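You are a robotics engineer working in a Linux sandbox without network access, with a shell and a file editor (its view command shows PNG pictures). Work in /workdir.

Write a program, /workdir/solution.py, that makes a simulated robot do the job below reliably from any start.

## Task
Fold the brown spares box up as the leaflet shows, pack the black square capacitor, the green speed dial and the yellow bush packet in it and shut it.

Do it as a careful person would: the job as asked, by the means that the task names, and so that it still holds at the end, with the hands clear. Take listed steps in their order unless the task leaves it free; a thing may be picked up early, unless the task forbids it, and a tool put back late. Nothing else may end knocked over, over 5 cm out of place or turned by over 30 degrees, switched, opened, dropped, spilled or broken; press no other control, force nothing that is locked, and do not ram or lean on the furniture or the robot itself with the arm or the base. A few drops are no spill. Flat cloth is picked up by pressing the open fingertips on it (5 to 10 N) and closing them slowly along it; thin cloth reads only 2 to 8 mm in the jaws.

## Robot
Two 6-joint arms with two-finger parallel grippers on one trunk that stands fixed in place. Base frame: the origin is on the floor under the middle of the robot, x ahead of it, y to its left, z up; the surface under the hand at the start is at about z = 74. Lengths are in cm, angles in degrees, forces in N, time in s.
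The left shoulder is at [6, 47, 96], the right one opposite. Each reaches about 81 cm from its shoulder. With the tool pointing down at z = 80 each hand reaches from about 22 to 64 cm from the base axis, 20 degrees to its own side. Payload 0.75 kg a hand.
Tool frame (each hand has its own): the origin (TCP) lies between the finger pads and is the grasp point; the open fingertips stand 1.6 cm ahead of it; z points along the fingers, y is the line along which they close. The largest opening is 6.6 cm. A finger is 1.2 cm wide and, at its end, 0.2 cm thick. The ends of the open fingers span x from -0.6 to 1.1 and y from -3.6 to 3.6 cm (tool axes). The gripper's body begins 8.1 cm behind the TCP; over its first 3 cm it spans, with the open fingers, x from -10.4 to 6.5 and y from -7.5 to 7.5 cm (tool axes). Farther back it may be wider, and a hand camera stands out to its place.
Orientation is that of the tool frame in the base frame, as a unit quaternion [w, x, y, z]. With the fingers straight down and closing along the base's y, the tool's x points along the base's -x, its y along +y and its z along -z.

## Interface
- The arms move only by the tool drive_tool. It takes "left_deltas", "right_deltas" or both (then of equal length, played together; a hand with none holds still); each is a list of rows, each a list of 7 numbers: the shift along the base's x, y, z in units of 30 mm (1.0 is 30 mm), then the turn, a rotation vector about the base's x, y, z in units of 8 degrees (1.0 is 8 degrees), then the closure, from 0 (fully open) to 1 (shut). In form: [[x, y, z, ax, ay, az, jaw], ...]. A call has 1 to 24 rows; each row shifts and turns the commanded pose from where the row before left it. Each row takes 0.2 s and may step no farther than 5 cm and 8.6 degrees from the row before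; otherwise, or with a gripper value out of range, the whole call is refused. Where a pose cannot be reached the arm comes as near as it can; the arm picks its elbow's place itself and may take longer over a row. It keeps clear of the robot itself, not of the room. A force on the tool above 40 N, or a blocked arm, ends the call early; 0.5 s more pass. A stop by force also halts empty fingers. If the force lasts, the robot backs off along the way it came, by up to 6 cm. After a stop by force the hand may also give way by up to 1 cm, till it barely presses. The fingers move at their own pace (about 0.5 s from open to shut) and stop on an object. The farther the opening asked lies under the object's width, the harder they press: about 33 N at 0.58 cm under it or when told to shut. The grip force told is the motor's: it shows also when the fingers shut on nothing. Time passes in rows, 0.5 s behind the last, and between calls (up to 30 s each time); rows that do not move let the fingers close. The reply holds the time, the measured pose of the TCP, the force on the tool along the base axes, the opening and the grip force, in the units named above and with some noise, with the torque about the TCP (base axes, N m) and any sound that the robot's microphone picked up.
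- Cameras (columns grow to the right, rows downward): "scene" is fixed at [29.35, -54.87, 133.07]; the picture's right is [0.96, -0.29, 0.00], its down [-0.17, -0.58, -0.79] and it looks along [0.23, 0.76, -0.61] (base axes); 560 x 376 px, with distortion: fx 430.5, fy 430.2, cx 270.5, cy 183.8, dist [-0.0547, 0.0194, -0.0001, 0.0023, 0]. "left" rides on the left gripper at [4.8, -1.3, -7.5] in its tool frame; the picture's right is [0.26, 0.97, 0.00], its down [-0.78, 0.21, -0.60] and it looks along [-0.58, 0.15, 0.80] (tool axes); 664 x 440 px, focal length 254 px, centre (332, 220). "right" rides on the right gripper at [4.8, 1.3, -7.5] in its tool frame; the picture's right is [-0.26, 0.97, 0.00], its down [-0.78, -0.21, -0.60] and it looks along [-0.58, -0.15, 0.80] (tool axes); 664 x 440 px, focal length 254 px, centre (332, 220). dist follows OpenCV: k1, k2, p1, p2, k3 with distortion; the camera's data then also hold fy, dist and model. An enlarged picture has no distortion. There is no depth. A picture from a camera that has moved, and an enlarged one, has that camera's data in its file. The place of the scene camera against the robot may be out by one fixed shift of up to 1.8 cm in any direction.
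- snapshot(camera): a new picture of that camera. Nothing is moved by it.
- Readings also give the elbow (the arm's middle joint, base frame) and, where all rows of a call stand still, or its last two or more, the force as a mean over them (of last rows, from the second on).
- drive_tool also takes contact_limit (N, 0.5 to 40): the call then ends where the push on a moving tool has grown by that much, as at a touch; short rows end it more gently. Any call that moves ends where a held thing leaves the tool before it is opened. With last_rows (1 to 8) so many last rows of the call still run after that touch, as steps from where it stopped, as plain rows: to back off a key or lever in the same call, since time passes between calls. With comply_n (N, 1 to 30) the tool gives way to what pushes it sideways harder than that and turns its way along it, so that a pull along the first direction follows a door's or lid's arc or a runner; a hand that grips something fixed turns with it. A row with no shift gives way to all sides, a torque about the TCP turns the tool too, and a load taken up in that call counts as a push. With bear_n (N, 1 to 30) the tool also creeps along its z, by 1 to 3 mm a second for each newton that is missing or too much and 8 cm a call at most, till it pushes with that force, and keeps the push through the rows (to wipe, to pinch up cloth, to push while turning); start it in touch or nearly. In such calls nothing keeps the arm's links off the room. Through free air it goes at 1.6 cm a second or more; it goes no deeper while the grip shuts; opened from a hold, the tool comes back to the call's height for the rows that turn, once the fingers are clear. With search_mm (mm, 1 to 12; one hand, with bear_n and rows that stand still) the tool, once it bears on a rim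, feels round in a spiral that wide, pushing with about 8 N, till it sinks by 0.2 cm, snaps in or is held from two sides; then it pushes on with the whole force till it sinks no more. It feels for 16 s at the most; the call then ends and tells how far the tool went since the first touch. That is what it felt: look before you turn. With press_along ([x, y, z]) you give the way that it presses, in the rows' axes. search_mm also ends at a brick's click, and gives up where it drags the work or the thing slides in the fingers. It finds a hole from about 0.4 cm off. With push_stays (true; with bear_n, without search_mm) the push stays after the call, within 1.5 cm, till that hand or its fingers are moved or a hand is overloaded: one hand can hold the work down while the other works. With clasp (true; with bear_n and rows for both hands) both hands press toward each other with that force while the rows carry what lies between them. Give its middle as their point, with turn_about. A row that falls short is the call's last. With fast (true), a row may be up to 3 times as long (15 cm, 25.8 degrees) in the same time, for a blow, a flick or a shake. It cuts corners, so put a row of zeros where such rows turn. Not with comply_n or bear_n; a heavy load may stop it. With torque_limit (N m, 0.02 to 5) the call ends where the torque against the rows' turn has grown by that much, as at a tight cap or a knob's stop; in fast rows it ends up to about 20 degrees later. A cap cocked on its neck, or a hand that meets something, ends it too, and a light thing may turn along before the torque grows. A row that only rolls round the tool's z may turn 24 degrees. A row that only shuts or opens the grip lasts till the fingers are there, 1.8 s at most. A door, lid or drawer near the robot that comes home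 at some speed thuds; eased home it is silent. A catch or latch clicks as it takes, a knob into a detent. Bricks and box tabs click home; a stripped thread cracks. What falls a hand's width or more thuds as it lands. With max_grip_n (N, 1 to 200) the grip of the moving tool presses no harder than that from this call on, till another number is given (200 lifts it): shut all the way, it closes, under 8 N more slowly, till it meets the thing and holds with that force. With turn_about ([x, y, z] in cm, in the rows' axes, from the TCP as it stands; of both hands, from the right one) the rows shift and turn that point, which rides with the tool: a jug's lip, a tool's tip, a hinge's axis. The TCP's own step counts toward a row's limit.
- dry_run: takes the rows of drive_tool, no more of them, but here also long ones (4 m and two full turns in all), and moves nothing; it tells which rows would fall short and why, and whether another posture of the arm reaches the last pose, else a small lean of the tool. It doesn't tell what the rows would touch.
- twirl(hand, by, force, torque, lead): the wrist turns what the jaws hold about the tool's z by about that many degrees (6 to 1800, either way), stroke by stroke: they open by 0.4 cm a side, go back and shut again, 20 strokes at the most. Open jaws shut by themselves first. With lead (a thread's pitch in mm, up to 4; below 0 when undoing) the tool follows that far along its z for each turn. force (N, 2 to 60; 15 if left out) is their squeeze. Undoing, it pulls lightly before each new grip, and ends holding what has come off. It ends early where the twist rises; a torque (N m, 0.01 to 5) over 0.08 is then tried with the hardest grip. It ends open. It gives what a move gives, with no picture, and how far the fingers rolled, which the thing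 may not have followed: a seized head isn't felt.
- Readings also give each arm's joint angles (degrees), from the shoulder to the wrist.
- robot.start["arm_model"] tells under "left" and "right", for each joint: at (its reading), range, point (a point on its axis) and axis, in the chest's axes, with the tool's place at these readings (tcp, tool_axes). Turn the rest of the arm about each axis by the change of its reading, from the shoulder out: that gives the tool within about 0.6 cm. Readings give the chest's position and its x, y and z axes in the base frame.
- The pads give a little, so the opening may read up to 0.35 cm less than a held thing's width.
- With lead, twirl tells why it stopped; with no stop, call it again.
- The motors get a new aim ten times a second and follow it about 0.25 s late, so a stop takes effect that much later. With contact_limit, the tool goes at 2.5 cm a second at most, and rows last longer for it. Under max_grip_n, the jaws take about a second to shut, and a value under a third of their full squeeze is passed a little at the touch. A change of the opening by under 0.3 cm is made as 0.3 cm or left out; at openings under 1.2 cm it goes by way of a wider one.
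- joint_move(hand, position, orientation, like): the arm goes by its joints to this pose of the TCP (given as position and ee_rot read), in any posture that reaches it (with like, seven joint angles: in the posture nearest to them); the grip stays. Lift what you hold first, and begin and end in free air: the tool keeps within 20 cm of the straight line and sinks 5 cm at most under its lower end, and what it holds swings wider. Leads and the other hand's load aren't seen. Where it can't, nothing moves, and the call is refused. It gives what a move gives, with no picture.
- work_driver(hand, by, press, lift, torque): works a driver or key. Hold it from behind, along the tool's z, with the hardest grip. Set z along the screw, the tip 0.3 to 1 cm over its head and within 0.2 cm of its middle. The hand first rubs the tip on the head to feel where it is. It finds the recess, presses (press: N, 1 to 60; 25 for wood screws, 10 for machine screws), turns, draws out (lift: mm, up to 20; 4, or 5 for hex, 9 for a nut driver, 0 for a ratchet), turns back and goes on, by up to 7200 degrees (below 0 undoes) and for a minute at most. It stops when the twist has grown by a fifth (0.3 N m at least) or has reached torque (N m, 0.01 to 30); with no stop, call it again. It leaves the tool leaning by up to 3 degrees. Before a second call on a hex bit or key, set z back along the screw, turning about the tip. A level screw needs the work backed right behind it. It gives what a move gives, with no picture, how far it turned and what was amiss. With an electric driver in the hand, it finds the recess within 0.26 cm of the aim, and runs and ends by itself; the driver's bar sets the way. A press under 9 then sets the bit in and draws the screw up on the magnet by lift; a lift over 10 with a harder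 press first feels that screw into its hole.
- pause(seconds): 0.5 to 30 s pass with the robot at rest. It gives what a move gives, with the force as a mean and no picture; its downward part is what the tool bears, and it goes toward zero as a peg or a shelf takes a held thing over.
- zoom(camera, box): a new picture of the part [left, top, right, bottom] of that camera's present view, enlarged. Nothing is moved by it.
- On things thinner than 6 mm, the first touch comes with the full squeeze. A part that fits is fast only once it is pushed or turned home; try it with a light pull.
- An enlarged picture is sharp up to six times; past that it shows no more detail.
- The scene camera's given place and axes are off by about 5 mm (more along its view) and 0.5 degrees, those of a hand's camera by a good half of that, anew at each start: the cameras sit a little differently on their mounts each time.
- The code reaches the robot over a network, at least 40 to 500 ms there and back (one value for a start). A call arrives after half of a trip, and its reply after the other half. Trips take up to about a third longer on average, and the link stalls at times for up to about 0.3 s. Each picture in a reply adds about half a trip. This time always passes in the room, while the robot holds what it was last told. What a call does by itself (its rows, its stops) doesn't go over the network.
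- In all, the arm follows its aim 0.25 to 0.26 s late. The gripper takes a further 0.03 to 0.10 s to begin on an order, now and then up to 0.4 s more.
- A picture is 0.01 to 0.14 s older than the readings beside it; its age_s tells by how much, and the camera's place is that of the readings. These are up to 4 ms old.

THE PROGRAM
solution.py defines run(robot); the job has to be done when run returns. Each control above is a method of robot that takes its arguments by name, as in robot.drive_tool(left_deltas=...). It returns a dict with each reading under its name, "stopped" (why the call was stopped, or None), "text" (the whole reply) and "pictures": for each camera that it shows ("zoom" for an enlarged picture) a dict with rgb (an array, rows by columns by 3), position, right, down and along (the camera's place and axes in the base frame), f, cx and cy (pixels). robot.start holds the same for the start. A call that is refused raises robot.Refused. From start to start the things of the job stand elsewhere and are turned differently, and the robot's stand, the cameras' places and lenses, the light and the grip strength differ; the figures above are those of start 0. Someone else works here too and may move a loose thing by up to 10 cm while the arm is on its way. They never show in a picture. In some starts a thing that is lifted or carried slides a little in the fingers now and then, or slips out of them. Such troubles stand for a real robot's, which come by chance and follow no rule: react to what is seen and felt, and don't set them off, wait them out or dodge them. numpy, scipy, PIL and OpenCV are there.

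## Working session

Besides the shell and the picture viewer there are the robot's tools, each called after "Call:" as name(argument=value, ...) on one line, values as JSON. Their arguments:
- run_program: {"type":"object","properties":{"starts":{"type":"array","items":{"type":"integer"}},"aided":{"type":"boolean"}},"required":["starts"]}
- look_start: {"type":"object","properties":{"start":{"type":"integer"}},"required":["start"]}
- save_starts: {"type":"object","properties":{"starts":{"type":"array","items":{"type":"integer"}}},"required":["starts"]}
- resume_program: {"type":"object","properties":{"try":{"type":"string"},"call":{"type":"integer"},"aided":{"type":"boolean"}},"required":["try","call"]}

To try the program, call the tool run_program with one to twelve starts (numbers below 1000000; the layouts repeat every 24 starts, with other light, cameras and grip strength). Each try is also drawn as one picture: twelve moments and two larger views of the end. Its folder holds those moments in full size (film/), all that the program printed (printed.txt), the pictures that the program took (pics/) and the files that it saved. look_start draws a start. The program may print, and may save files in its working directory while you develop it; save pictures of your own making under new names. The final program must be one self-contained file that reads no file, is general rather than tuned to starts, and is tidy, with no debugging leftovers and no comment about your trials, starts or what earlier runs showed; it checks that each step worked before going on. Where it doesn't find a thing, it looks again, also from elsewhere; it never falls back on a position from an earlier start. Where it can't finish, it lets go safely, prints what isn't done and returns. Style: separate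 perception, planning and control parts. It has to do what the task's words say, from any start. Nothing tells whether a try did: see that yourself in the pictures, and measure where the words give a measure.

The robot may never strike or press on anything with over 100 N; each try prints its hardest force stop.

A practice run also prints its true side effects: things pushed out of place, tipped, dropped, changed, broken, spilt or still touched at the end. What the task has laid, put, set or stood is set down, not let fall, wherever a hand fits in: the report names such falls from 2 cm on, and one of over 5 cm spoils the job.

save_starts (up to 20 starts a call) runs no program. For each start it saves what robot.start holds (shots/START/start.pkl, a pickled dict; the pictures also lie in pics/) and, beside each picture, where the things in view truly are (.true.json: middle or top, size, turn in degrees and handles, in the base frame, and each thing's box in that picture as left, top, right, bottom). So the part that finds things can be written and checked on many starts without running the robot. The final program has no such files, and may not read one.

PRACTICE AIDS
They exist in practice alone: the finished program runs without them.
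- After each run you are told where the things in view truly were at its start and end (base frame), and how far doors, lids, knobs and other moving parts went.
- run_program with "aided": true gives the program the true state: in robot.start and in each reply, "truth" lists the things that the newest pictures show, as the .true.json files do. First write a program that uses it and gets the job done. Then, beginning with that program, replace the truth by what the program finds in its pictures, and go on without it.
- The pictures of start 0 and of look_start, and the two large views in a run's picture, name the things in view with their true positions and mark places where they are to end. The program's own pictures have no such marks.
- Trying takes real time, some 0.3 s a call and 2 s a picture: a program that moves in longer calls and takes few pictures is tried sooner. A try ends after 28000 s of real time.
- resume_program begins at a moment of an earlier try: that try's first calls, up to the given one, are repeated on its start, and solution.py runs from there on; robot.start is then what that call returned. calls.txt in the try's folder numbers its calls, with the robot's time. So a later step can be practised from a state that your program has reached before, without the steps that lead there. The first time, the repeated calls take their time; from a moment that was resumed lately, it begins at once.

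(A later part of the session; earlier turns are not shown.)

```bash
cd /workdir/dev; cat job.py dbg.py
```

```text
from contextlib import suppress
from see import *
from ctl import *

# ---------------------------------------------------------------- the job

# Where the box has to lie for the arms to get at its parts.
FAR_WORK, NEAR_WORK, WALL_WORK, PACKING, LID_WORK = (34.5, 9.5), (41.6, 2), (40.3, 2), (35, -3), (41.8, -5)
SIDES = ('far side', 'near side')
EARS = {'far front ear': 140, 'near front ear': 132, 'far back ear': 133, 'near back ear': 131}     # how far each is swept


class Skills:
    """The things that the hands can do to the box. Each ends with the fingertips up in the air."""

    def __init__(self, robot):
        self.hands = Hands(robot)
        self.arms = self.hands.arms
        self.eyes = Eyes(robot, self.arms)
        self.box = Box(38, 10, 0)
        self.locked = False

    def travel(self, *stances):
        now = {side: arm.aim for side, arm in self.arms.items()}
        for stance in stances:
            arm = self.arms[stance.side]
            arm.finger, arm.width = stance.finger, stance.ready.width
        widths = {side: arm.width for side, arm in self.arms.items()}
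        for leg in plan_route(now, {stance.side: stance.start for stance in stances}, widths, self.box.rims()):
            self.hands.swing({self.arms[side]: q for side, q in leg.items()})

    def views_from(self, stances):
        self.travel(*stances)
        return [self.eyes.take(stance.side) for stance in stances]

    def look(self, unsure):
        """Stands back and sees how the box is now."""
        for focus, distance in (((0, 4), 38), ((0, 0), 42), ((0, 12), 42)):
            fit = self.eyes.track(self.views_from(plan_look(self.box, focus, distance)), self.box, unsure)
            if fit.quality > 0.5:
                self.box = fit.box
                return
        raise Trouble('the box is not to be seen')

    def glance(self, stances, unsure=()):
        """Makes sure, from where the hands are, that the box lies as the stances expect."""
        fit = self.eyes.confirm([self.eyes.take(stance.side) for stance in stances], self.box, dict(unsure))
        if fit.shown > 30 and fit.quality < 0.3:
            raise Trouble('the box has moved')
        for stance in stances:
            stance.follow_box(self.box, fit.box)
        self.box = fit.box

    def arrange(self, spot, planner, *details):
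        """The plan for a piece of work. The box is first moved to the spot if it lies badly for it."""
        for _ in range(6):
            if np.linalg.norm(self.box.origin[:2] - spot) < 4 and abs(self.box.yaw) < 9:
                with suppress(Trouble):
                    return planner(self.box, *details)
            (self.carry if self.locked else self.drag)(spot)
            self.look({})
        raise Trouble('the box does not come to lie where the arms get at it')

    def descend(self, points):
        """Takes the tip of each stance over its point, and down to it."""
        arms = {stance: self.arms[stance.side] for stance in points}
        self.hands.play({arms[stance]: arms[stance].rows_along([Step(vec(*point[:2], max(arms[stance].tip[2], point[2])), stance.steps[0].axes),
                                                               Step(point + UP)], 3) for stance, point in points.items()})
        self.hands.settle({arms[stance]: point for stance, point in points.items()})
        return list(arms.values())

    def alight(self, points):
        arms = self.descend({stance: point + UP * 0.8 for stance, point in points.items()})
        self.hands.land(arms)
        return arms

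    def rise(self, *arms):
        self.hands.back_off({arm: UP * max(3, CLEAR_Z - arm.tip[2]) for arm in arms})

    def begin(self, worker, holder, newtons, brace=ZERO):
        """Brings both hands over the box, and has the holder press it on the table."""
        self.travel(worker, holder)
        self.glance((worker, holder))
        held, = self.alight({holder: holder.steps[0].point})
        self.hands.press(held, newtons, brace)
        self.glance((worker,))
        return self.arms[worker.side], held

    def drag(self, spot):
        """Slides the blank toward the spot with both hands."""
        hands, newtons = self.hands, 14
        goal = Box(*spot, self.box.yaw - np.clip(self.box.yaw, -28, 28), self.box.angles)
        stances = plan_drag(self.box, goal)
        self.travel(*stances)
        self.glance(stances)
        arms = self.alight({stance: stance.steps[0].point for stance in stances})
        ends = {arm: goal.at(*self.box.local(arm.tip)) for arm in arms}
        hands.load(arms, newtons)
        downs = {arm: arm.push for arm in arms}
        try:
            for _ in range(4):
                lags = {arm: (end - arm.tip) * vec(1, 1, 0) for arm, end in ends.items()}
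                most = max(map(np.linalg.norm, lags.values()))
                if most < 0.6:
                    break
                hands.bear({arm: [Step(arm.target + lag * 0.1, push=downs[arm] + lag / most * newtons / 2, rows=4),
                                  Step(arm.target + lag, rows=int(most / 0.4) + 2)] for arm, lag in lags.items()}, newtons)
            hands.bear({arm: [Step(push=downs[arm], rows=3)] for arm in arms}, newtons)
        finally:
            self.box = goal.shifted(np.mean([arm.tip - end for arm, end in ends.items()], 0))
        self.rise(*arms)

    def pry(self, fold, stance, newtons):
        """Presses a pad against the panel's cut edge and lifts it by friction."""
        hands, inward = self.hands, self.box.axes @ fold.inward
        arm, = self.alight({stance: self.box.at(*fold.pry_at) - inward * (fold.width + 1.2)})
        start, along = arm.tip, np.cross(UP, inward)
        onward = lambda shift: arm.target + shift - along * 0.6 * ((arm.tip - start) @ along)
        for count in range(6):
            before = arm.tip
            hands.bear({arm: [Step(onward(inward * 0.7), rows=3)]}, 2)
            if count and (arm.tip - before) @ inward < 0.25:
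                break
        for _ in range(3):
            missing = newtons + 2 + arm.force @ inward
            if missing < 2:
                break
            hands.bear({arm: [Step(push=arm.push + inward * missing * 0.8, rows=4)]}, 2)
        floor, angle = arm.tip[2], 0
        for _ in range(12):
            to_crease, before = inward * cosd(angle) - UP * sind(angle), arm.tip
            hands.bear({arm: [Step(onward((inward * sind(angle + 5) + UP * cosd(angle + 5)) * 0.7), rows=4)]}, newtons, to_crease)
            angle = np.degrees(np.arcsin(np.clip((arm.tip[2] - floor) / fold.width, 0, 1)))
            if angle > 50 or (arm.tip - before) @ to_crease > 1.2:
                break
        hands.back_off({arm: -inward * 4 + UP})
        hands.move(arm, Step(vec(*arm.tip[:2], CLEAR_Z + 1)))

    def crease(self, fold, stance, limit, dwell):
        """Folds a lifted panel over to the limit, so far that it springs back to about upright."""
        hands, box = self.hands, self.box
        inward, angle = box.axes @ fold.inward, np.clip(box.angles[fold.name], 25, 75)
        point = lambda a: fold.point(box, fold.crease_at, a)
        step = lambda a: Step(point(a), push=(inward * sind(a) + UP * cosd(a)) * np.interp(a, (angle, 170), (1, 8)))
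        arm, = self.descend({stance: point(angle) - inward * 1.5})
        hands.move(arm, *map(step, np.arange(angle + 5, limit, 7)), step(limit), pace=0.7)
        hands.wait(dwell)
        hands.move(arm, *map(step, np.arange(limit - 10, 85, -10)), Step(point(80) - inward * 1.5, push=ZERO), pace=1)
        self.rise(arm)

    def fold(self, name, spot, limit=None, dwell=0):
        """Lifts a panel off the table and, with a limit, creases it."""
        fold = FOLDS[name]
        worker, holder = self.arrange(spot, plan_fold, fold, limit or 60)
        _, held = self.begin(worker, holder, 23, -6 * self.box.axes @ fold.inward)
        lifted = 17 if limit else 10
        for _ in range(3):
            if self.box.angles[name] < lifted:
                self.pry(fold, worker, 12)
                self.travel(plan_peek(self.box, fold, holder))
                self.glance((worker,), {name: (0, 60)})
                if limit or self.box.angles[name] < lifted:
                    self.travel(worker)
        if limit and self.box.angles[name] >= lifted:
            self.crease(fold, worker, limit, dwell)
            self.box = self.box.folded({name: 0.58 * limit})
        self.rise(held)

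    def fold_ear(self, name, reach):
        """Sweeps an ear of a standing side wall into the box."""
        worker, holder = self.arrange(WALL_WORK, plan_ear, name)
        arm, held = self.begin(worker, holder, 14)
        point = lambda *where: ear_point(self.box, name, *where)
        first = min(self.box.angles[name], 60)
        self.descend({worker: point(first - 40, 5.5)})
        self.hands.follow(arm, [Step(point(a), width=np.interp(a, (0, 50), (OPEN, 3.5)))
                                for a in np.linspace(max(first, 0), reach, int(reach - max(first, 0)) // 17 + 1)], 0.6)
        self.hands.wait(8)
        self.hands.move(arm, *[Step(point(a)) for a in np.arange(reach - 15, 29, -15)], Step(point(20, 5)), pace=1)
        self.box = self.box.folded({name: 85})
        self.rise(arm)
        self.rise(held)

    def nudge(self, name, angle):
        worker, holder = self.arrange(WALL_WORK, plan_nudge, name, angle)
        arm, held = self.begin(worker, holder, 14)
        start, end = (step.point for step in worker.steps)
        self.descend({worker: start})
        self.hands.follow(arm, [Step(point) for point in np.linspace(start, end, 4)[1:]], 0.5)
        self.hands.move(arm, Step(start), pace=0.6)
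        self.rise(arm)
        self.rise(held)

    def pull(self):
        """Raises the front wall by the inner wall."""
        hands = self.hands
        worker, holder = self.arrange(WALL_WORK, plan_pull)
        arm, held = self.begin(worker, holder, 22)
        steps, box = worker.steps, self.box
        self.descend({worker: steps[0].point})
        upright = [Step(FOLDS['inner'].point(box, (0, -14.1), a)) for a in np.arange(box.angles['inner'] + 10, 65, 15)]
        hands.follow(arm, upright + [Step(steps[1].point)], 0.6)
        hands.move(arm, Step(width=0.0, rows=10), Step(rows=3))
        hands.follow(arm, steps[2:], 0.5)
        hands.wait(10)
        hands.move(arm, Step(width=2.0, rows=4), Step(arm.target - box.axes @ Y * 3, width=OPEN), pace=0.6)
        self.box = box.folded({'front': 50, 'top': 2, 'inner': 20})
        self.rise(arm)
        self.rise(held)

    def roll(self):
        """Rolls the inner wall over the ears, clamps it, and presses on the rim till the tabs click."""
        hands = self.hands
        worker, holder, presser = self.arrange(WALL_WORK, plan_roll)
        planned = self.box
        arm, held = self.begin(worker, holder, 15)
        presser.follow_box(planned, self.box)
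        self.descend({worker: worker.steps[0].point})
        clicks = hands.clicks
        hands.follow(arm, worker.steps[1:], 0.5)
        arm.finger = -arm.finger
        hands.move(arm, Step(width=0.0, rows=8), Step(rows=4))
        self.box = self.box.folded({'front': 90, 'top': 70, 'inner': 110})
        self.rise(held)
        if hands.clicks < clicks + 2:
            self.travel(presser)
            point = presser.steps[0].point
            hands.settle({held: point + UP * 1.2})
            hands.land([held])
            hands.move(arm, Step(width=0.0, rows=2), max_grip_n=5)
            for newtons in (20, 24, 28, 30):
                hands.press(held, newtons)
                for _ in range(2):
                    if hands.clicks < clicks + 2:
                        hands.move(arm, Step(width=2.5, rows=4), Step(rows=3), max_grip_n=200)
                        hands.move(arm, Step(width=0.0, rows=4), Step(rows=4))
                if hands.clicks >= clicks + 2:
                    break
            hands.back_off({held: UP * 3})
            hands.move(held, Step(presser.ready.point))
        hands.move(arm, Step(width=3.0, rows=5), max_grip_n=200)
        self.rise(arm)
        self.locked = hands.clicks >= clicks + 2
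        if self.locked:
            self.box = self.box.folded({'front': 90, 'top': 81, 'inner': 99, 'near front ear': 90, 'far front ear': 90})

    def carry(self, spot):
        """Takes the tray by its front wall and slides it to the spot."""
        hands, goal = self.hands, Box(*spot, 0, self.box.angles)
        stance = plan_carry(self.box, goal)
        self.travel(stance, resting('left'))
        self.glance((stance,))
        arm, = self.descend({stance: stance.steps[0].point})
        hands.move(arm, Step(width=0.0, rows=8), Step(rows=3))
        end = goal.at(*self.box.local(arm.tip))
        hands.move(arm, Step(end, goal.axes @ self.box.axes.T @ arm.axes), pace=0.8)
        hands.move(arm, Step(arm.target + (end - arm.tip) * vec(1, 1, 0)), Step(width=3.0, rows=5))
        self.box = goal
        self.rise(arm)

    def recover(self):
        """Lets go of whatever the hands touch, and lifts them."""
        for arm in self.arms.values():
            arm.restart()
            if arm.tip[2] < CLEAR_Z - 1:
                try:
                    self.hands.move(arm, Step(width=min(OPEN, arm.opening + 2) if arm.opening > 0.1 else 0.0, rows=5), max_grip_n=200)
                    self.hands.back_off({arm: UP - arm.axes[:, 2] * 2})
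                    self.rise(arm)
                except Trouble as trouble:
                    print(f'The {arm.side} hand did not come free: {trouble}')


class Job(Skills):
    """The order of the work. Each step is tried, looked at, and tried again if it has not worked."""

    def ensure(self, what, done, act, unsure, tries=4):
        for attempt in range(tries):
            if done():
                return
            try:
                act(attempt)
            except Trouble as trouble:
                print(f'While trying to {what}: {trouble}')
                self.recover()
            self.look(unsure)
        if not done():
            raise Trouble(f'could not {what}')

    def find_box(self):
        for guess in ((38, 10), (36, 24), (44, 0), (48, 14)):
            self.box = Box(*guess, 0)
            views = self.views_from(plan_look(self.box, (0, 6), 42))
            box = self.eyes.discover(views, self.box)
            if box is not None:
                self.box = box
                for pair in plan_calibration(box):
                    views += self.views_from(pair)
                box = self.eyes.calibrate(views, box)
            if box is not None:
                self.box = box
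                return self.look({})
        raise Trouble('the flat box is not to be seen')

    def angle_at_least(self, name, least):
        return lambda: self.box.angles[name] >= least

    def raise_side(self, name, spot):
        ears = {ear: (-48, 12) for ear in EARS if PANELS[ear][0] == name}
        self.ensure(f'fold the {name} up', self.angle_at_least(name, 74),
                    lambda attempt: self.fold(name, spot, 152 + 5 * attempt, 10), {name: (0, 110)} | ears)

    def lift_inner_wall(self):
        self.ensure('lift the inner wall', self.angle_at_least('inner', 10), lambda _: self.fold('inner', FAR_WORK), {'inner': (0, 60)})

    def turn_ear_in(self, name):
        self.ensure(f'fold the {name} in', self.angle_at_least(name, 80), lambda attempt: self.fold_ear(name, EARS[name] + 10 * attempt),
                    {PANELS[name][0]: (60, 104), name: (-20, 124)})

    def stand_sides(self, least):
        for name in SIDES:
            for attempt in range(2):
                if self.box.angles[name] < least:
                    self.nudge(name, 97 + 6 * attempt)
                    self.look({name: (64, 104)})

    def raise_front(self):
        def act(_):
            self.stand_sides(82)
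            self.pull()
        self.ensure('raise the front wall', self.angle_at_least('front', 35), act, {'front': (0, 80), 'inner': (0, 70)})

    def lock_front(self):
        def act(_):
            self.stand_sides(82)
            self.roll()
        self.ensure('lock the front wall', lambda: self.locked, act, {}, 1)

    def steps(self):
        return [self.find_box, lambda: self.raise_side('far side', FAR_WORK), self.lift_inner_wall,
                lambda: self.raise_side('near side', NEAR_WORK), *[lambda ear=ear: self.turn_ear_in(ear) for ear in EARS],
                self.raise_front, self.lock_front]
import builtins,pickle,glob,os,time as _time
import job,see,ctl,plan
from job import *
np.set_printoptions(precision=1,suppress=True,linewidth=200)
NAME={'left side':'near side','right side':'far side','left front ear':'near front ear','right front ear':'far front ear','left back ear':'near back ear','right back ear':'far back ear','front wall':'front','wall top':'top','inner wall':'inner','back wall':'back','lid':'lid','lid flap':'flap','left lid wing':'near wing','right lid wing':'far wing'}
short=lambda k:''.join(w[0] for w in k.split()) if ' ' in k else k
_files={}
def log(*a,f='log.txt'):
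    for n in {f,'more.txt'}:
        if n not in _files: _files[n]=open(n,'w')
        _files[n].write(' '.join(map(str,a))+'\n'); _files[n].flush()
def more(*a): log(*a,f='more.txt')
def desc(st):
    z=st.axes[:,2]; return f"{st.side[0]} tilt{np.degrees(np.arccos(-z[2])):.0f} az{np.degrees(np.arctan2(z[1],z[0])):.0f} x{st.axes[:,0].round(1)} f{st.finger} e{st.ease:.1f}"
class Spy:
    def __init__(s,robot):
        s.robot=robot; s.start=robot.start; s.Refused=robot.Refused; s.T={}; s.calls=0; s.time=robot.start['time']; s.shots=[]; s.take(robot.start)
    def take(s,r):
        s.live={t['name']:t for t in r.get('truth',[])}; s.T.update(s.live); s.time=r.get('time',s.time)
    def __getattr__(s,name):
        def call(**k):
            s.calls+=1; r=getattr(s.robot,name)(**k); s.take(r); return r
        return call
    def box(s):
        b=s.T['brown spares box']; box=Box(*b['centre'][:2],b['yaw'],{NAME[n[17:]]:t['now'] for n,t in s.T.items() if n[17:] in NAME}); box.tilt=b['tilt']; return box
class DEyes(Eyes):
    def take(s,side):
        v=super().take(side); a=s.arms[side]
        v.pack=dict(side=side,png=cv2.imencode('.png',v.rgb)[1],eye=v.eye,axes=v.axes,f=v.focal,c=v.middle,joints=a.joints,opening=a.opening,hue=v.card_hue,call=s.robot.calls)
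        return v
    def track(s,views,box,unsure,*a):
        s.last=(views,box,unsure); s.fit=super().track(views,box,unsure,*a); return s.fit
    def confirm(s,views,box,unsure):
        s.last=(views,box,unsure); s.fit=super().confirm(views,box,unsure); return s.fit
class DHands(Hands):
    def note(s,r):
        super().note(r); j=s.job; b=j.box
        ex=[l[:160] for l in r['text'].split('\n') if not l.startswith(('left_','right_','time','chest','truth','stops so','left j','right j'))]
        if ex: log('TXT',r['time'],ex,f='log.txt' if r['stopped'] and 'held thing' not in r['stopped'] or 'heard' in str(ex) else 'more.txt')
    def play(s,rows,**o):
        try: super().play(rows,**o)
        finally:
            b=s.job.box
            more(' ',s.robot.calls,s.robot.time,*[f"{a.side[0]}{b.local(a.tip).round(1)} F{(b.axes.T@a.force).round(0)} w{a.opening:.1f}".replace('. ',' ').replace('  ',' ') for a in rows],f"b{o['bear_n']:.0f}" if 'bear_n' in o else '',s.job.changes())
class DJob(Job):
    assist=True
    def __init__(s,robot):
        s.spy=robot=Spy(robot); job.Hands,job.Eyes=DHands,DEyes; super().__init__(robot); s.hands.job=s; s.step=0; s.seen={}; s.told={}; s.aided=bool(robot.T)
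        builtins.print=lambda *a,**k:log('PRINT',s.spy.time,*a)
        for f in sorted(glob.glob(f"/workdir/runs/*/ck/{robot.start['time']:.1f}.pkl"))[::-1]:
            c=pickle.load(open(f,'rb'))
            if np.allclose(c['at'],robot.start['left_position'],atol=0.03):
                for side,v in c['arms'].items(): vars(s.arms[side]).update(v)
                vars(s.eyes).update(c['eyes']); vars(s).update(c['job']); s.hands.clicks=c['clicks']; robot.T=c['T']|robot.T; robot.calls=c['calls']; log('resumed',f[14:],'step',s.step); break
    def checkpoint(s):
        s.hands.wait(0.5); os.makedirs('ck',exist_ok=True)
        pickle.dump(dict(at=s.hands.reply['left_position'],arms={k:dict(vars(a)) for k,a in s.arms.items()},eyes={k:v for k,v in vars(s.eyes).items() if k not in('robot','arms','last','fit')},
            job={k:v for k,v in vars(s).items() if k not in('spy','hands','arms','eyes','seen','told','aided','assist')},clicks=s.hands.clicks,T=s.spy.T,calls=s.spy.calls),open(f"ck/{s.spy.time:.1f}.pkl",'wb'))
    def changes(s):
        if not s.aided: return ''
        b=s.spy.box(); now={short(k):f'{v:.0f}'.replace('-0','0') for k,v in b.angles.items()}|{'box':f'({b.origin[0]:.1f},{b.origin[1]:.1f},{b.yaw:.0f})','tilt':str(b.tilt)}
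        o=' '.join(f'{k}={v}' for k,v in now.items() if s.seen.get(k,'0')!=v); s.seen=now; return o
    def report(s,kind):
        views,prior,unsure=s.eyes.last; fit=s.eyes.fit; e=fit.box
        if s.aided and kind=='look': s.spy.snapshot(camera='scene')
        t=s.spy.box() if s.aided else e
        if not hasattr(s,'offset'): s.offset=e.origin-t.origin; log('offset',s.offset[:2],*[a.error for a in s.arms.values()])
        t=t.shifted(s.offset)
        os.makedirs('views',exist_ok=True); pickle.dump(dict(kind=kind,views=[v.pack for v in views],prior=prior,unsure=unsure,truth=t if s.aided else None,est=e,live=list(s.spy.live),T=s.spy.T),open(f'views/{s.spy.calls:04d}.pkl','wb'))
        d=np.r_[e.origin[:2]-t.origin[:2],e.yaw-t.yaw]; o=[]; miss=np.linalg.norm(d[:2])>1.2 or abs(d[2])>4
        for k,v in t.angles.items():
            err=e.angles[k]-v
            if abs(v-s.told.get(k,0))>2.5 or abs(err)>4 or k in unsure: o.append(f'{short(k)}={v:.0f}'+(f'({err:+.0f})' if abs(err)>=2.5 else '')); s.told[k]=v
            miss|=abs(err)>10
        if kind=='look': s.checkpoint()
        log(kind[0].upper(),f'{s.spy.time:.0f}s c{s.spy.calls} q{fit.quality:.2f}/{fit.shown:.0f} ({t.origin[0]:.1f},{t.origin[1]:.1f},{t.yaw:.0f})'+(f'{d.round(1)}' if abs(d[:2]).max()>0.45 or abs(d[2])>1.5 else ''),*o,'MISS'*bool(miss),f='log.txt' if kind=='look' or unsure or miss else 'more.txt')
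        if miss and s.assist:
            s.box=Box(*(t if np.linalg.norm(d[:2])>1.2 or abs(d[2])>4 else e).origin[:2],t.yaw,{k:v if abs(e.angles[k]-v)>6 else e.angles[k] for k,v in t.angles.items()})
            if kind=='look': s.checkpoint(); log('  fixed c%d'%s.spy.calls)
    def look(s,*a):
        try: super().look(*a)
        finally: s.report('look')
    def glance(s,*a):
        try: super().glance(*a)
        finally: s.report('glance')
    def travel(s,*st):
        more('travel',*map(desc,st)); super().travel(*st)
    def go(s,last=99):
        try:
            for s.step in range(s.step,min(last+1,len(s.steps()))):
                more('STEP',s.step); s.steps()[s.step]()
            log('END',s.spy.time)
        except Trouble as t: log('FAIL step',s.step,s.spy.time,t)
for n in ('drag','fold','fold_ear','nudge','pull','roll','carry','pack','close'):
    if hasattr(Skills,n):
        def f(s,*a,n=n): log('>',n,*[getattr(x,'name',x) for x in a if type(x)!=tuple]); return getattr(Skills,n)(s,*a)
        setattr(DJob,n,f)
```

```bash
cd /workdir/dev; cat see.py
```

```text
import cv2
from copy import copy
from scipy.ndimage import gaussian_filter1d, uniform_filter1d
from plan import *

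# ---------------------------------------------------------------- perception

NAMES = list(PANELS)
HUE_STEP = 0.075        # log(green / red) of card over that of wood


def _lineage(name):
    return [name] + _lineage(PANELS[name][0]) if name else []


def _edge_samples():
    """Points along all cuts, creases and slots of the flat blank: panel, place, direction."""
    lines = [(0, vec(s * 2.9, -7.36), vec(s * 6.1, -7.36)) for s in (1, -1)]
    for index, name in reversed(list(enumerate(NAMES))):
        outline = np.array(PANELS[name][3], float)
        lines += [(index, a, b) for a, b in zip(outline, np.roll(outline, -1, 0))]
    panels, places, directions = [], np.zeros((0, 2)), []
    for index, a, b in lines:
        count = int(np.linalg.norm(b - a) / 0.8)
        children = [np.float32(panel[3]) for panel in PANELS.values() if panel[0] == NAMES[index]]
        for place in a + np.outer(np.arange(count) + 0.5, b - a) / max(count, 1):
            if all(cv2.pointPolygonTest(child, tuple(place), True) < -0.05 for child in children):
                panels.append(index)
                directions.append([*unit(b - a), 0])
                places = np.vstack([places, place])
    return np.array(panels), np.c_[places, np.full(len(places), CARD / 2)], np.array(directions)


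EDGE_PANEL, EDGE_PLACE, EDGE_DIRECTION = _edge_samples()
EDGE_MOVED_BY = np.array([[crease in _lineage(name) for crease in CREASES] for name in NAMES])[EDGE_PANEL]


def _half_planes(outline):
    hull = cv2.convexHull(np.float32(outline))[:, 0].astype(float)
    along = np.roll(hull, -1, 0) - hull
    outward = along[:, ::-1] * (1, -1) / np.linalg.norm(along, axis=1)[:, None]
    return outward, (outward * hull).sum(1)


PANEL_BOUNDS = [_half_planes(panel[3]) for panel in PANELS.values()]


class Shape:
    """The box's edges, faces and creases in the base frame."""

    def __init__(self, box):
        poses = panel_poses(box.angles).values()
        self.turns = np.array([box.axes @ R for R, _ in poses])
        self.shifts = np.array([box.at(*t) for _, t in poses])
        self.points = np.einsum('nij,nj->ni', self.turns[EDGE_PANEL], EDGE_PLACE) + self.shifts[EDGE_PANEL]
        self.directions = np.einsum('nij,nj->ni', self.turns[EDGE_PANEL], EDGE_DIRECTION)
        placed = list(zip(PANELS.values(), self.turns, self.shifts))
        self.faces = [np.c_[panel[3], np.full(len(panel[3]), CARD / 2)] @ R.T + t for panel, R, t in placed]
        self.pivots = np.array([R @ vec(*panel[1], CARD / 2) + t for panel, R, t in placed[1:]])
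        self.hinges = np.array([R @ panel[2] for panel, R, _ in placed[1:]])

    def hidden_from(self, eye):
        """Which edge points lie behind another panel."""
        hidden = np.zeros(len(self.points), bool)
        for index, (R, t, (outward, bound)) in enumerate(zip(self.turns, self.shifts, PANEL_BOUNDS)):
            start, ends = (eye - t) @ R - UP * CARD / 2, (self.points - t) @ R - UP * CARD / 2
            behind = (ends[:, 2] * np.sign(start[2]) < -0.1) & (EDGE_PANEL != index)
            hits = start + (ends[behind] - start) * (start[2] / (start[2] - ends[behind, 2]))[:, None]
            hidden[behind] |= (hits[:, :2] @ outward.T < bound + 0.1).all(1)
        return hidden


def finger_hulls(width):
    """Convex pieces that enclose the fingers, in the tool frame."""
    sections = ((2.0, 0.9, 0.5), (-3.0, 2.7, 2.3)), ((-2.4, 2.7, 5.5), (-5.0, 3.2, 6.0))
    return [np.array([(0.25 + a * half, s * (width / 2 + y), z) for z, half, back in piece for a in (1, -1) for y in (-0.3, back)])
            for piece in sections for s in (1, -1)]


def disc(size):
    return cv2.getStructuringElement(cv2.MORPH_ELLIPSE, (size, size))


class View:
    """A hand camera's picture, and where it is believed to have been taken from."""

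    def __init__(self, picture, arm, mount):
        self.side, self.joints, self.rgb = arm.side, arm.joints, picture['rgb']
        self.focal, self.middle = picture['f'], vec(picture['cx'], picture['cy'])
        (read_at, read_axes), (position, axes) = forward(arm.side, arm.joints - arm.error), forward(arm.side, arm.joints)
        spin = axes @ read_axes.T
        self.eye = position + spin @ (picture['position'] - read_at) + axes @ mount[:3]
        self.axes = rotation(axes @ mount[3:]) @ spin @ frame(picture['along'], picture['down'])
        logs = np.log(self.rgb.astype(np.float32) + 6)
        self.light, self.hue = logs.mean(2), logs[..., 1] - logs[..., 0]
        smooth = cv2.GaussianBlur(logs, (0, 0), 1.2)
        self.green, self.blue = smooth[..., 1] - smooth[..., 0], smooth[..., 2] - smooth[..., 1]
        self.brown = (self.blue < -0.14) & (self.light > 4.2)
        self.shade = smooth.mean(2) - (np.median(self.light[self.brown]) if self.brown.any() else 4.8)
        fingers = np.zeros(self.light.shape, np.uint8)
        for hull in finger_hulls(arm.opening):
            cv2.fillConvexPoly(fingers, cv2.convexHull(np.int32(self.project(hull @ axes.T + position)[0])), 1)
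        grey = (self.green + self.blue > -0.38) & (self.green < 0.25)
        self.black = cv2.morphologyEx(np.uint8((self.shade < -0.55) & (grey | (fingers > 0))), cv2.MORPH_OPEN, disc(3))
        self.clear = np.float32(1 - cv2.dilate(cv2.morphologyEx(self.black, cv2.MORPH_CLOSE, disc(11)), disc(5)))
        self.clear[[0, -1]] = self.clear[:, [0, -1]] = 0

    def moved(self, change):
        """The same picture, taken to be from a place shifted and turned by this much."""
        other = copy(self)
        other.eye, other.axes = self.eye + change[:3], rotation(change[3:]) @ self.axes
        return other

    def hue_counts(self):
        return np.histogram(cv2.GaussianBlur(self.hue, (0, 0), 2)[self.brown], 100, (-0.5, 0))[0]

    def tell_card(self, card_hue):
        """How much each pixel looks like card: 1 for card, 0 for anything else, a half where it is too dark to say."""
        self.card_hue = card_hue
        hue = cv2.GaussianBlur(self.hue, (0, 0), 1.0) - card_hue
        card = np.interp(hue / HUE_STEP, (-0.85, -0.25, 0.6, 1.2), (0, 1, 1, 0)) * np.interp(self.blue, (-0.7, -0.55, -0.14, -0.08), (0, 1, 1, 0))
        lit = np.interp(self.shade, (-0.9, -0.45), (0, 1)) * self.clear
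        self.card = np.float32(0.5 + (card - 0.5) * lit)

    def project(self, points):
        """Pixels, and pixels per centimetre there."""
        local = (points - self.eye) @ self.axes
        scale = self.focal / np.maximum(local[..., 2], 0.5)
        return self.middle + local[..., :2] * scale[..., None], scale

    def ground(self, pixels, height=0.0):
        """Where the rays of these pixels meet the level at this height over the table."""
        rays = np.concatenate([(pixels - self.middle) / self.focal, np.ones_like(pixels[..., :1])], -1) @ self.axes.T
        return self.eye + rays * ((TABLE_Z + height - self.eye[2]) / np.minimum(rays[..., 2:], -0.05))

    @staticmethod
    def sample(image, pixels, outside=0.0):
        grid = np.float32(pixels).reshape(len(pixels), -1, 2)
        return cv2.remap(image, grid, None, cv2.INTER_LINEAR, borderValue=outside).reshape(pixels.shape[:-1])

    def silhouette(self, shape):
        mask = np.zeros(self.light.shape, np.float32)
        for face in shape.faces:
            cv2.fillPoly(mask, [np.int32(self.project(face)[0] * 8)], 1, shift=3)
        return mask


class Sight:
    """The edge points of a shape that a view shows, with the direction across each in the picture."""

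    def __init__(self, view, shape, chosen=True):
        self.view, self.shape = view, shape
        pixels, scale = view.project(shape.points)
        along = view.project(shape.points + shape.directions * 0.1)[0] - pixels
        length = np.linalg.norm(along, axis=1) + 1e-9
        shown = (view.sample(view.clear, pixels) > 0.99) & ~shape.hidden_from(view.eye) & (length > 0.02 * scale) & (scale < 60)
        shown &= chosen
        self.index = np.flatnonzero(shown)
        self.pixels, self.scale = pixels[shown], scale[shown]
        self.along = (along / length[:, None])[shown]
        self.across = self.along[:, ::-1] * (1, -1)
        self.weight = np.minimum(length / (0.1 * scale), 1)[shown]
        self.mask = view.silhouette(shape)

    def profiles(self, image, offsets, outside=0.0):
        """The image across each edge, at these offsets in centimetres."""
        steps = offsets[:, None, None] * self.across[:, None, None] + vec(-0.3, -0.1, 0.1, 0.3)[:, None] * self.along[:, None, None]
        return self.view.sample(image, self.pixels[:, None, None] + steps * self.scale[:, None, None, None], outside).mean(2)

    def polarity(self):
        """1 or -1 for points of the outline, by the side on which the box is; 0 for inner edges."""
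        step = self.profiles(self.mask, vec(-0.7, -0.35, 0.35, 0.7)) @ vec(0.5, 0.5, -0.5, -0.5)
        return np.where(abs(step) > 0.7, np.sign(step), 0)

    def outline_strength(self, reach):
        """Where, within reach of each outline point, card gives way to something else."""
        offsets = np.arange(-reach - 0.8, reach + 0.81, 0.1)
        card = uniform_filter1d(self.profiles(self.view.card, offsets, 0.5), 7, axis=1)
        return offsets[8:-8], (card[:, 4:-12] - card[:, 12:-4]) * self.polarity()[:, None]

    def edge_strength(self, reach):
        """Steps in hue or light, and dark lines, within reach of each edge point; about 1 for a plain edge."""
        offsets = np.arange(-reach - 0.48, reach + 0.49, 0.06)
        light, hue = (self.profiles(image, offsets) for image in (self.view.light, self.view.hue))
        slope = lambda profile: gaussian_filter1d(profile, 2.0, order=1, axis=1) * 7
        line = np.maximum(gaussian_filter1d(light - light.mean(), 3.0, order=2, axis=1), 0) * 35
        strength = np.sqrt((slope(hue) / HUE_STEP) ** 2 + (slope(light) / 0.3) ** 2 + (line / 0.2) ** 2)
        return offsets[8:-8], (strength * (self.profiles(self.view.clear, offsets).min(1) > 0.99)[:, None])[:, 8:-8]

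    def matches(self, reach):
        """By how much each edge point is off across its edge, and how sure that is."""
        offsets, strength = self.outline_strength(reach) if reach > 0.6 else self.edge_strength(reach)
        peaks = np.zeros_like(strength)
        peaks[:, 1:-1] = strength[:, 1:-1] * ((strength[:, 1:-1] >= strength[:, 2:]) & (strength[:, 1:-1] >= strength[:, :-2]))
        best = (np.minimum(peaks, 1.5) * np.exp(-(offsets / reach) ** 2)).argmax(1)
        return offsets[best], np.clip(peaks[np.arange(len(best)), best] * 2 - 0.5, 0, 1) * self.weight

    def slopes(self, origin):
        """How each edge point moves across its edge with the box's x, y, yaw and creases, and with the camera's pose."""
        shape, view = self.shape, self.view
        points = shape.points[self.index]
        local = (points - view.eye) @ view.axes
        normal = np.c_[self.across, -(self.across * local[:, :2]).sum(1) / local[:, 2]] @ view.axes.T
        swings = np.einsum('ijk,ik->ij', np.cross(shape.hinges, points[:, None] - shape.pivots), normal) * EDGE_MOVED_BY[self.index]
        by_box = np.c_[normal[:, :2], np.radians(np.cross(points - origin, normal)[:, 2]), np.radians(swings)]
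        return by_box, -np.c_[normal, np.cross(points - view.eye, normal)]

    def agreement(self):
        """How well the picture bears the shape out: by its edges, and by the card within its outline."""
        edges = (np.minimum(self.edge_strength(0.15)[1].max(1), 1) - 0.45) @ self.weight if len(self.index) else 0.0
        scale = self.view.project(self.shape.shifts[0])[1]
        return edges + 0.5 * ((self.view.card - 0.5) * self.mask).sum() / max(scale, 6) ** 2

    def outline_found(self):
        """How many points of the outline the picture shows where they should be, and how many it could show."""
        if not len(self.index):
            return vec(0, 0)
        weight = self.weight * abs(self.polarity())
        return vec((self.outline_strength(0.25)[1].max(1) > 0.3) @ weight, weight.sum())


def search(views, box, reach, spread):
    """The box, moved within reach (cm) and spread (degrees) to where its outline covers most card."""
    cell, half = 0.4, int((38 + reach) / 0.4)
    grid = (np.indices((2 * half + 1,) * 2).transpose(2, 1, 0) - half) * cell + box.origin[:2]
    cards = []
    for view in views:
        pixels, scale = view.project(np.dstack([grid, np.full(grid.shape[:2], TABLE_Z)]))
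        cards.append(np.float32((view.sample(view.card, pixels, 0.5) - 0.5) * np.minimum(scale / 5, 1)))
    best = (-np.inf,)
    for yaw in box.yaw + np.arange(-spread, spread + 1, 2.5):
        faces, scores = Shape(Box(*box.origin[:2], yaw, box.angles)).faces, 0
        for view, card in zip(views, cards):
            mask = np.zeros((191, 191), np.float32)
            for face in faces:
                shadow = view.eye + (face - view.eye) * (view.eye[2] - TABLE_Z) / np.maximum(view.eye[2] - face[:, 2:], 2)
                cv2.fillPoly(mask, [np.int32(((shadow - box.origin)[:, :2] / cell + 95) * 8)], 1, shift=3)
            scores = scores + cv2.matchTemplate(card, mask - cv2.GaussianBlur(mask, (0, 0), 7) * 0.85, cv2.TM_CCORR)
        _, score, _, place = cv2.minMaxLoc(scores)
        best = max(best, (score, *(box.origin[:2] + (vec(*place) - (half - 95)) * cell), yaw))
    return Box(*best[1:], box.angles)


COARSE, FINE = (2, 1.5, 1, 0.8), (0.5, 0.5, 0.3, 0.3)
VIEW_DOUBT = vec(0.25, 0.25, 0.25, 0.007, 0.007, 0.007)


class Fit:
    """The box and the cameras' poses, adjusted within their doubts till the edges match the pictures."""

    def __init__(self, views, box, doubts, reaches, view_doubt=VIEW_DOUBT):
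        start, count = np.r_[box.origin[:2], box.yaw, [box.angles[name] for name in CREASES]], 3 + len(CREASES)
        prior = 1 / np.r_[doubts, np.tile(view_doubt, len(views))] ** 2
        change = np.zeros(len(prior))
        self.box, self.views, self.information = box, views, np.zeros((len(prior),) * 2)
        for reach in reaches:
            shape, blocks = Shape(self.box), []
            for k, view in enumerate(self.views):
                sight = Sight(view, shape)
                if len(sight.index):
                    slopes = np.zeros((len(sight.index), len(prior)))
                    slopes[:, :count], slopes[:, count + 6 * k:count + 6 * k + 6] = sight.slopes(self.box.origin)
                    blocks.append((slopes, *sight.matches(reach)))
            if not blocks:
                break
            slopes, offsets, sure = map(np.concatenate, zip(*blocks))
            step = np.zeros(len(prior))
            for _ in range(4):
                weights = sure / (1 + ((offsets - slopes @ step) / (0.35 * reach)) ** 2) ** 2 / 0.3 ** 2
                self.information = slopes.T @ (slopes * weights[:, None])
                step = np.linalg.solve(self.information + np.diag(prior), slopes.T @ (weights * offsets) - prior * change)
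            change += step
            values = start + change[:count]
            self.box = Box(*values[:3], dict(zip(CREASES, values[3:])))
            self.views = [view.moved(own) for view, own in zip(views, change[count:].reshape(-1, 6))]
        found, self.shown = sum(Sight(view, Shape(self.box)).outline_found() for view in self.views)
        self.quality = found / (self.shown + 5)


def scan(views, box, name, options):
    """The box with that one of the optional angles, at this crease and beyond it, which the pictures bear out best."""
    chosen = EDGE_MOVED_BY[:, CREASES.index(name)]
    boxes = [box.folded(angles) for angles in options]
    return max(boxes, key=lambda box: sum(Sight(view, shape, chosen).agreement() for shape in [Shape(box)] for view in views))


def rescan(views, box, unsure):
    """Tries the unsure creases through their ranges, and the standing side walls, which are easily pushed."""
    span = lambda name, step: np.arange(unsure[name][0], unsure[name][1] + 1, step)
    unsure = {name: (60, 100) for name in ('near side', 'far side') if box.angles[name] > 50} | unsure
    for outer, beyond in (('front', 'inner'), ('back', 'lid')):
        if outer in unsure and beyond in unsure:
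            box = scan(views, box, outer, [{outer: a, beyond: b} for a in span(outer, 6.0) for b in span(beyond, 10.0)])
    for name in sorted(unsure, key=CREASES.index):
        box = scan(views, box, name, [{name: angle} for angle in span(name, 3.0)])
    return box


def doubts_of(box, shift, spin, bend):
    """Doubts of the box's x, y, yaw and creases; a crease that has never been bent is flat."""
    return np.r_[shift, shift, spin, [bend if abs(box.angles[name]) > 3 and name != 'top' else min(bend, 0.7) for name in CREASES]]


class Eyes:
    """Keeps track of the box through the hand cameras."""

    def __init__(self, robot, arms):
        self.robot, self.arms = robot, arms
        self.mounts = {side: np.zeros(6) for side in arms}
        self.hues = {side: np.zeros(100) for side in arms}

    def take(self, side):
        """A new view. The card's hue is found from the pair of peaks that wood and card make among all hues seen."""
        view = View(self.robot.snapshot(camera=side)['pictures'][side], self.arms[side], self.mounts[side])
        self.hues[side] += view.hue_counts()
        counts = gaussian_filter1d(self.hues[side], 2)
        view.tell_card(-0.5 + 0.005 * ((counts[15:] * counts[:-15]).argmax() + 15.5))
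        return view

    @staticmethod
    def resect(view, box, reach, spread):
        """Where the camera was, if the box lies as believed."""
        seen = search([view], box, reach, spread)
        spin = box.axes @ seen.axes.T
        moved = view.moved(np.r_[box.at(*seen.local(view.eye)) - view.eye, rotvec(spin)])
        return Fit([moved], box, doubts_of(box, 0.01, 0.01, 0.01), COARSE + COARSE[2:] + FINE, vec(2, 2, 2, 0.1, 0.1, 0.1))

    def discover(self, views, guess):
        """The flat blank, roughly, from cameras that are not calibrated yet; None if no view shows it."""
        boxes = [search([view], guess, 22, 60) for view in views]
        found = [box for view, box in zip(views, boxes) if self.resect(view, box, 2, 2.5).quality > 0.6]
        return Box(*np.mean([(*box.origin[:2], box.yaw) for box in found], 0)) if found else None

    def calibrate(self, views, box):
        """Finds each arm's joint errors and camera mount from views of the flat blank; None if too few show it."""
        spread = np.r_[np.radians([0.7, 0.7, 0.7, 2, 2, 2]), [0.3] * 3, np.radians([0.4] * 3)]
        prior, noise = np.diag(1 / np.r_[spread, spread, 3, 3, 0.2] ** 2), np.diag(vec(0.15, 0.15, 0.15, 0.004, 0.004, 0.004) ** 2)
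        cases = []
        for view in views:
            fit = self.resect(view, box, 7, 10)
            if fit.quality > 0.6 and fit.shown > 25:
                _, tool, axes, pivots = chain(view.side, view.joints)
                slopes, first = np.zeros((6, 27)), 12 * list(self.arms).index(view.side)
                slopes[:, first:first + 6] = np.vstack([np.cross(axes, view.eye - pivots).T, axes.T])
                slopes[:, first + 6:first + 12] = np.kron(np.eye(2), tool)
                slopes[:2, 24:26], slopes[:, 26] = -np.eye(2), -np.r_[np.cross(UP, view.eye - box.origin), UP]
                error = np.r_[fit.views[0].eye - view.eye, rotvec(fit.views[0].axes @ view.axes.T)]
                weight = np.linalg.inv(np.linalg.inv(fit.information[-6:, -6:] + 1e-3 * np.eye(6)) + noise)
                cases.append((slopes, weight, error, view.side))
        if min(sum(case[3] == side for case in cases) for side in self.arms) < 3:
            return None
        trust = np.ones(len(cases))
        for _ in range(6):
            x = np.linalg.solve(prior + sum(t * J.T @ W @ J for t, (J, W, _, _) in zip(trust, cases)),
                                sum(t * J.T @ W @ e for t, (J, W, e, _) in zip(trust, cases)))
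            trust = [1 / (1 + (e - J @ x) @ W @ (e - J @ x) / 15) for J, W, e, _ in cases]
        for side, own in zip(self.arms, x[:24].reshape(2, 12)):
            self.arms[side].correct(np.degrees(own[:6]))
            self.mounts[side] = self.mounts[side] + own[6:]
        self.trust = trust
        return Box(*(box.origin[:2] + x[24:26]), box.yaw + np.degrees(x[26]))

    def track(self, views, box, unsure):
        """The box as it is now; unsure gives the range of angles of each crease that may have been bent."""
        best = None
        for reach, spread in ((4, 10), (15, 40)):
            found = search(views, box, reach, spread)
            fit = Fit(views, found, doubts_of(found, 2, 5, 4), COARSE[1:] + FINE[:2])
            found = rescan(fit.views, fit.box.folded(box.angles), unsure)
            fit = Fit(views, found, doubts_of(found, 1, 2, 3), FINE)
            best = max(best or fit, fit, key=lambda fit: fit.quality)
            if best.quality > 0.6:
                break
        return best

    def confirm(self, views, box, unsure):
        """The box as views from close by show it, if it is still about where it was."""
        box = rescan(views, box, unsure)
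        return Fit(views, box, doubts_of(box, 0.5, 1.5, 1.5), COARSE[2:] + FINE)
```

```bash
cd /workdir/dev; grep -n "def close" -A75 job_old.py; cat L M ed.py s5.py; cat ../solution.py
```

```text
308:    def close(s):
309-        h, box = s.hands, s.box; inward = box.axes @ Y
310-        best = lambda stances: max(stances, key=lambda st: min(st.ease, 1.2))
311-        stance = best(Stance('right', 0, [Step(box.at(-6.9, -3.7, 5.5), lean(tilt, box.yaw + heading, roll), 0.0)], box.rims())
312-                      for tilt, heading, roll in product((55, 60), (45, 30), (180, 0)))
313-        held = s.hold(stance, newtons=18); s.look(); box = s.box
314-        polar = lambda y, z, r, a: box.at(0, y + r * cosd(a), z + r * sind(a))
315-        tilt = lambda a: a * 0.6
316-        grip = lambda a: polar(HALF, 0.15, 20.6 + min(a, 10) * 0.04, a) + (UP * cosd(tilt(a)) - inward * sind(tilt(a))) * 1.5
317-        stance = best(Stance('left', 0, [Step(grip(a), pad_axes(inward, tilt(a), skew, finger), 0.0) for a in range(0, 61, 10)], box.rims(['flap']))
318-                      for skew, finger in product((0, 12, -12), (1, -1)))
319-        log('lift', desc(stance))
320-        arm = s.approach(stance, stance.steps[0].point, 4.0); s.look(('scene', 'left', 'right'))
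321-        h.move(arm, Step(width=0.0, rows=8), Step(rows=3)); h.show(arm, 'pinched')
322-        h.verbose = True
323-        h.follow(arm, stance.steps[1:], 0.8); h.verbose = False
324-        s.robot.pause(seconds=6)
325-        h.move(arm, *stance.steps[-2:2:-1], Step(width=4.0, rows=5), pace=0.8); h.show(arm, 'open')
326-        h.back_off({arm: -arm.axes[:, 2] * 5}); s.look(('scene', 'left')); box = s.box
327-        edge = lambda a, run: polar(HALF, 0.15, 20.5, a) - (inward * cosd(64) + UP * sind(64)) * run + inward * 0.6
328-        face = lambda r, a: polar(HALF, 5.47, r, 90 + a) + (inward * cosd(a) + UP * sind(a)) * 0.5
329-        path = [edge(22, 4.5) + inward * 4] + [edge(a, np.interp(a, (22, 70), (4.5, 3.5))) for a in range(22, 71, 12)] + \
330-               [polar(HALF, 0.15, 12, 77), polar(HALF, 0.15, 9, 88), face(6, 10), face(9, 22)] + [face(11.7, a) for a in (35, 47, 58, 68, 76, 84, 90)]
331-        stance = best(Stance('left', 0, [Step(p, lean(tilt, box.yaw - 90 + aside, roll), 0.0) for p, tilt in zip(path, [48] * 11 + [46, 43, 40, 38, 36, 35])], box.rims(PANELS))
332-                      for aside, roll in product((0, 15, 30), (180, 0)))
333-        log('sweep', desc(stance))
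334-        steps = stance.steps
335-        h.move(arm, Step(arm.tip + inward * 10 + UP * 2))
336-        h.swing({arm: (steps[0].point + UP * 9 + inward * 3, stance.axes, 0, 0.0)})
337-        h.settle(arm, steps[0].point, tolerance=0.3)
338-        h.verbose = True
339-        h.follow(arm, steps[1:12], 1.0)
340-        h.back_off({held: UP * 0.7 - held.axes[:, 2] * 5}); h.move(held, Step(held.tip - inward * 8 + UP * 3))
341-        s.look(('scene', 'right')); box = s.box
342-        stance = best(Stance('right', 0, [Step(box.at(0, y, 7.8), lean(tilt, box.yaw + heading, roll), 0.0) for y in (-12, -6)], box.rims(PANELS))
343-                      for tilt, heading, roll in product((45, 40, 35), (75, 60, 45), (180, 0)))
344-        log('tuck', desc(stance))
345-        h.swing({held: (box.at(0, -14, 12), stance.axes, 0, 0.0)})
346-        h.settle(held, box.at(0, -12, 7.8))
347-        h.follow(arm, steps[12:14], 0.7)
348-        s.look(('scene', 'right')); box = s.box
349-        h.follow(held, [Step(box.at(0, y, 7.8)) for y in (-9.5, -8.5, -7.5, -6.8, -6.2)], 0.5)
350-        h.follow(arm, steps[14:15], 0.5)
351-        h.move(held, Step(held.tip - inward * 5 + UP))
352-        h.follow(arm, steps[15:], 0.7)
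353-        h.land(arm, 5); h.land(arm, 12)
354-        h.back_off({arm: UP * 1.5}); h.move(arm, Step(arm.tip + UP * 3))
355-        h.verbose = False
356-        s.robot.snapshot(camera='right')
#!/bin/bash
# L [n] [width]: logs of the last n runs, one paragraph each
cd /workdir; for d in $(ls -d runs/*|tail -${1:-1}); do echo "## $d"; cut -c1-${2:-200} $d/log.txt | sed -z 's/\(> [^\n]*\)\n/\1 /g'; grep -A40 Traceback $d/printed.txt | tail -5; done
#!/bin/bash
# M run from to : per-call log
awk -v a=$2 -v b=$3 '$1+0>=a && $1+0<=b' /workdir/runs/$1*/more.txt | sed -e 's/^ *//' -e 's/\[ */[/g' -e 's/\.\? *\]/]/g' -e 's/  */ /g' -e 's/^\([0-9]*\) [0-9.]* /\1 /' | cut -c1-${4:-120}
def sub(f,*pairs):
    s=open('/workdir/dev/'+f).read()
    for a,b in zip(pairs[::2],pairs[1::2]):
        assert s.count(a)==1,(f,s.count(a),a[:70]); s=s.replace(a,b)
    open('/workdir/dev/'+f,'w').write(s)
def between(f,a,b,new):
    """replace from a up to (not including) b; b None = to the end"""
    s=open('/workdir/dev/'+f).read(); assert s.count(a)==1,(f,s.count(a),a); i=s.index(a); j=s.index(b,i+1) if b else len(s)
    open('/workdir/dev/'+f,'w').write(s[:i]+new+s[j:])
from s4 import *
def one(f):
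    d=load(f); t=d['truth']; t0=time.time()
    prior=d['prior']; unsure=dict(d['unsure'])
    E=Eyes(None,{}); fit=E.track(d['views'],prior,unsure) if d['kind']=='look' else E.confirm(d['views'],prior,unsure); e=fit.box
    return f,{k:(t.angles[k],e.angles[k]-t.angles[k]) for k in CREASES},np.r_[e.origin[:2]-t.origin[:2],e.yaw-t.yaw],fit.quality,time.time()-t0
if __name__=='__main__':
    F=[f for p in sys.argv[1].split(',') for f in files(p,sys.argv[2] if len(sys.argv)>2 else 'look')]
    R=Pool(2).map(one,F)
    print(len(R),'time %.2f'%np.mean([r[4] for r in R]),'pose rms',np.sqrt(np.mean([r[2]**2 for r in R],0)),'q',np.percentile([r[3] for r in R],[0,5,50]))
    for k in CREASES:
        e=np.array([r[1][k][1] for r in R if r[1][k][0]>16])
        if len(e): print(f'{short(k)}: n{len(e)} {np.median(e):+.1f}±{np.percentile(abs(e-np.median(e)),90):.1f}',end=' | ')
    print()
    for f,a,p,q,_ in R:
        bad=[f'{short(k)}={v:.0f}({e:+.0f})' for k,(v,e) in a.items() if abs(e)>(6 if v>16 else 11)]
        if bad or abs(p[:2]).max()>0.7 or abs(p[2])>2.5: print(f[14:-15]+':'+f[-8:-4],p.round(1),'q%.2f'%q,*bad)
import sys; sys.path.insert(0,'/workdir/dev')
from dbg import *
def run(robot):
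    DJob(robot).go()
```

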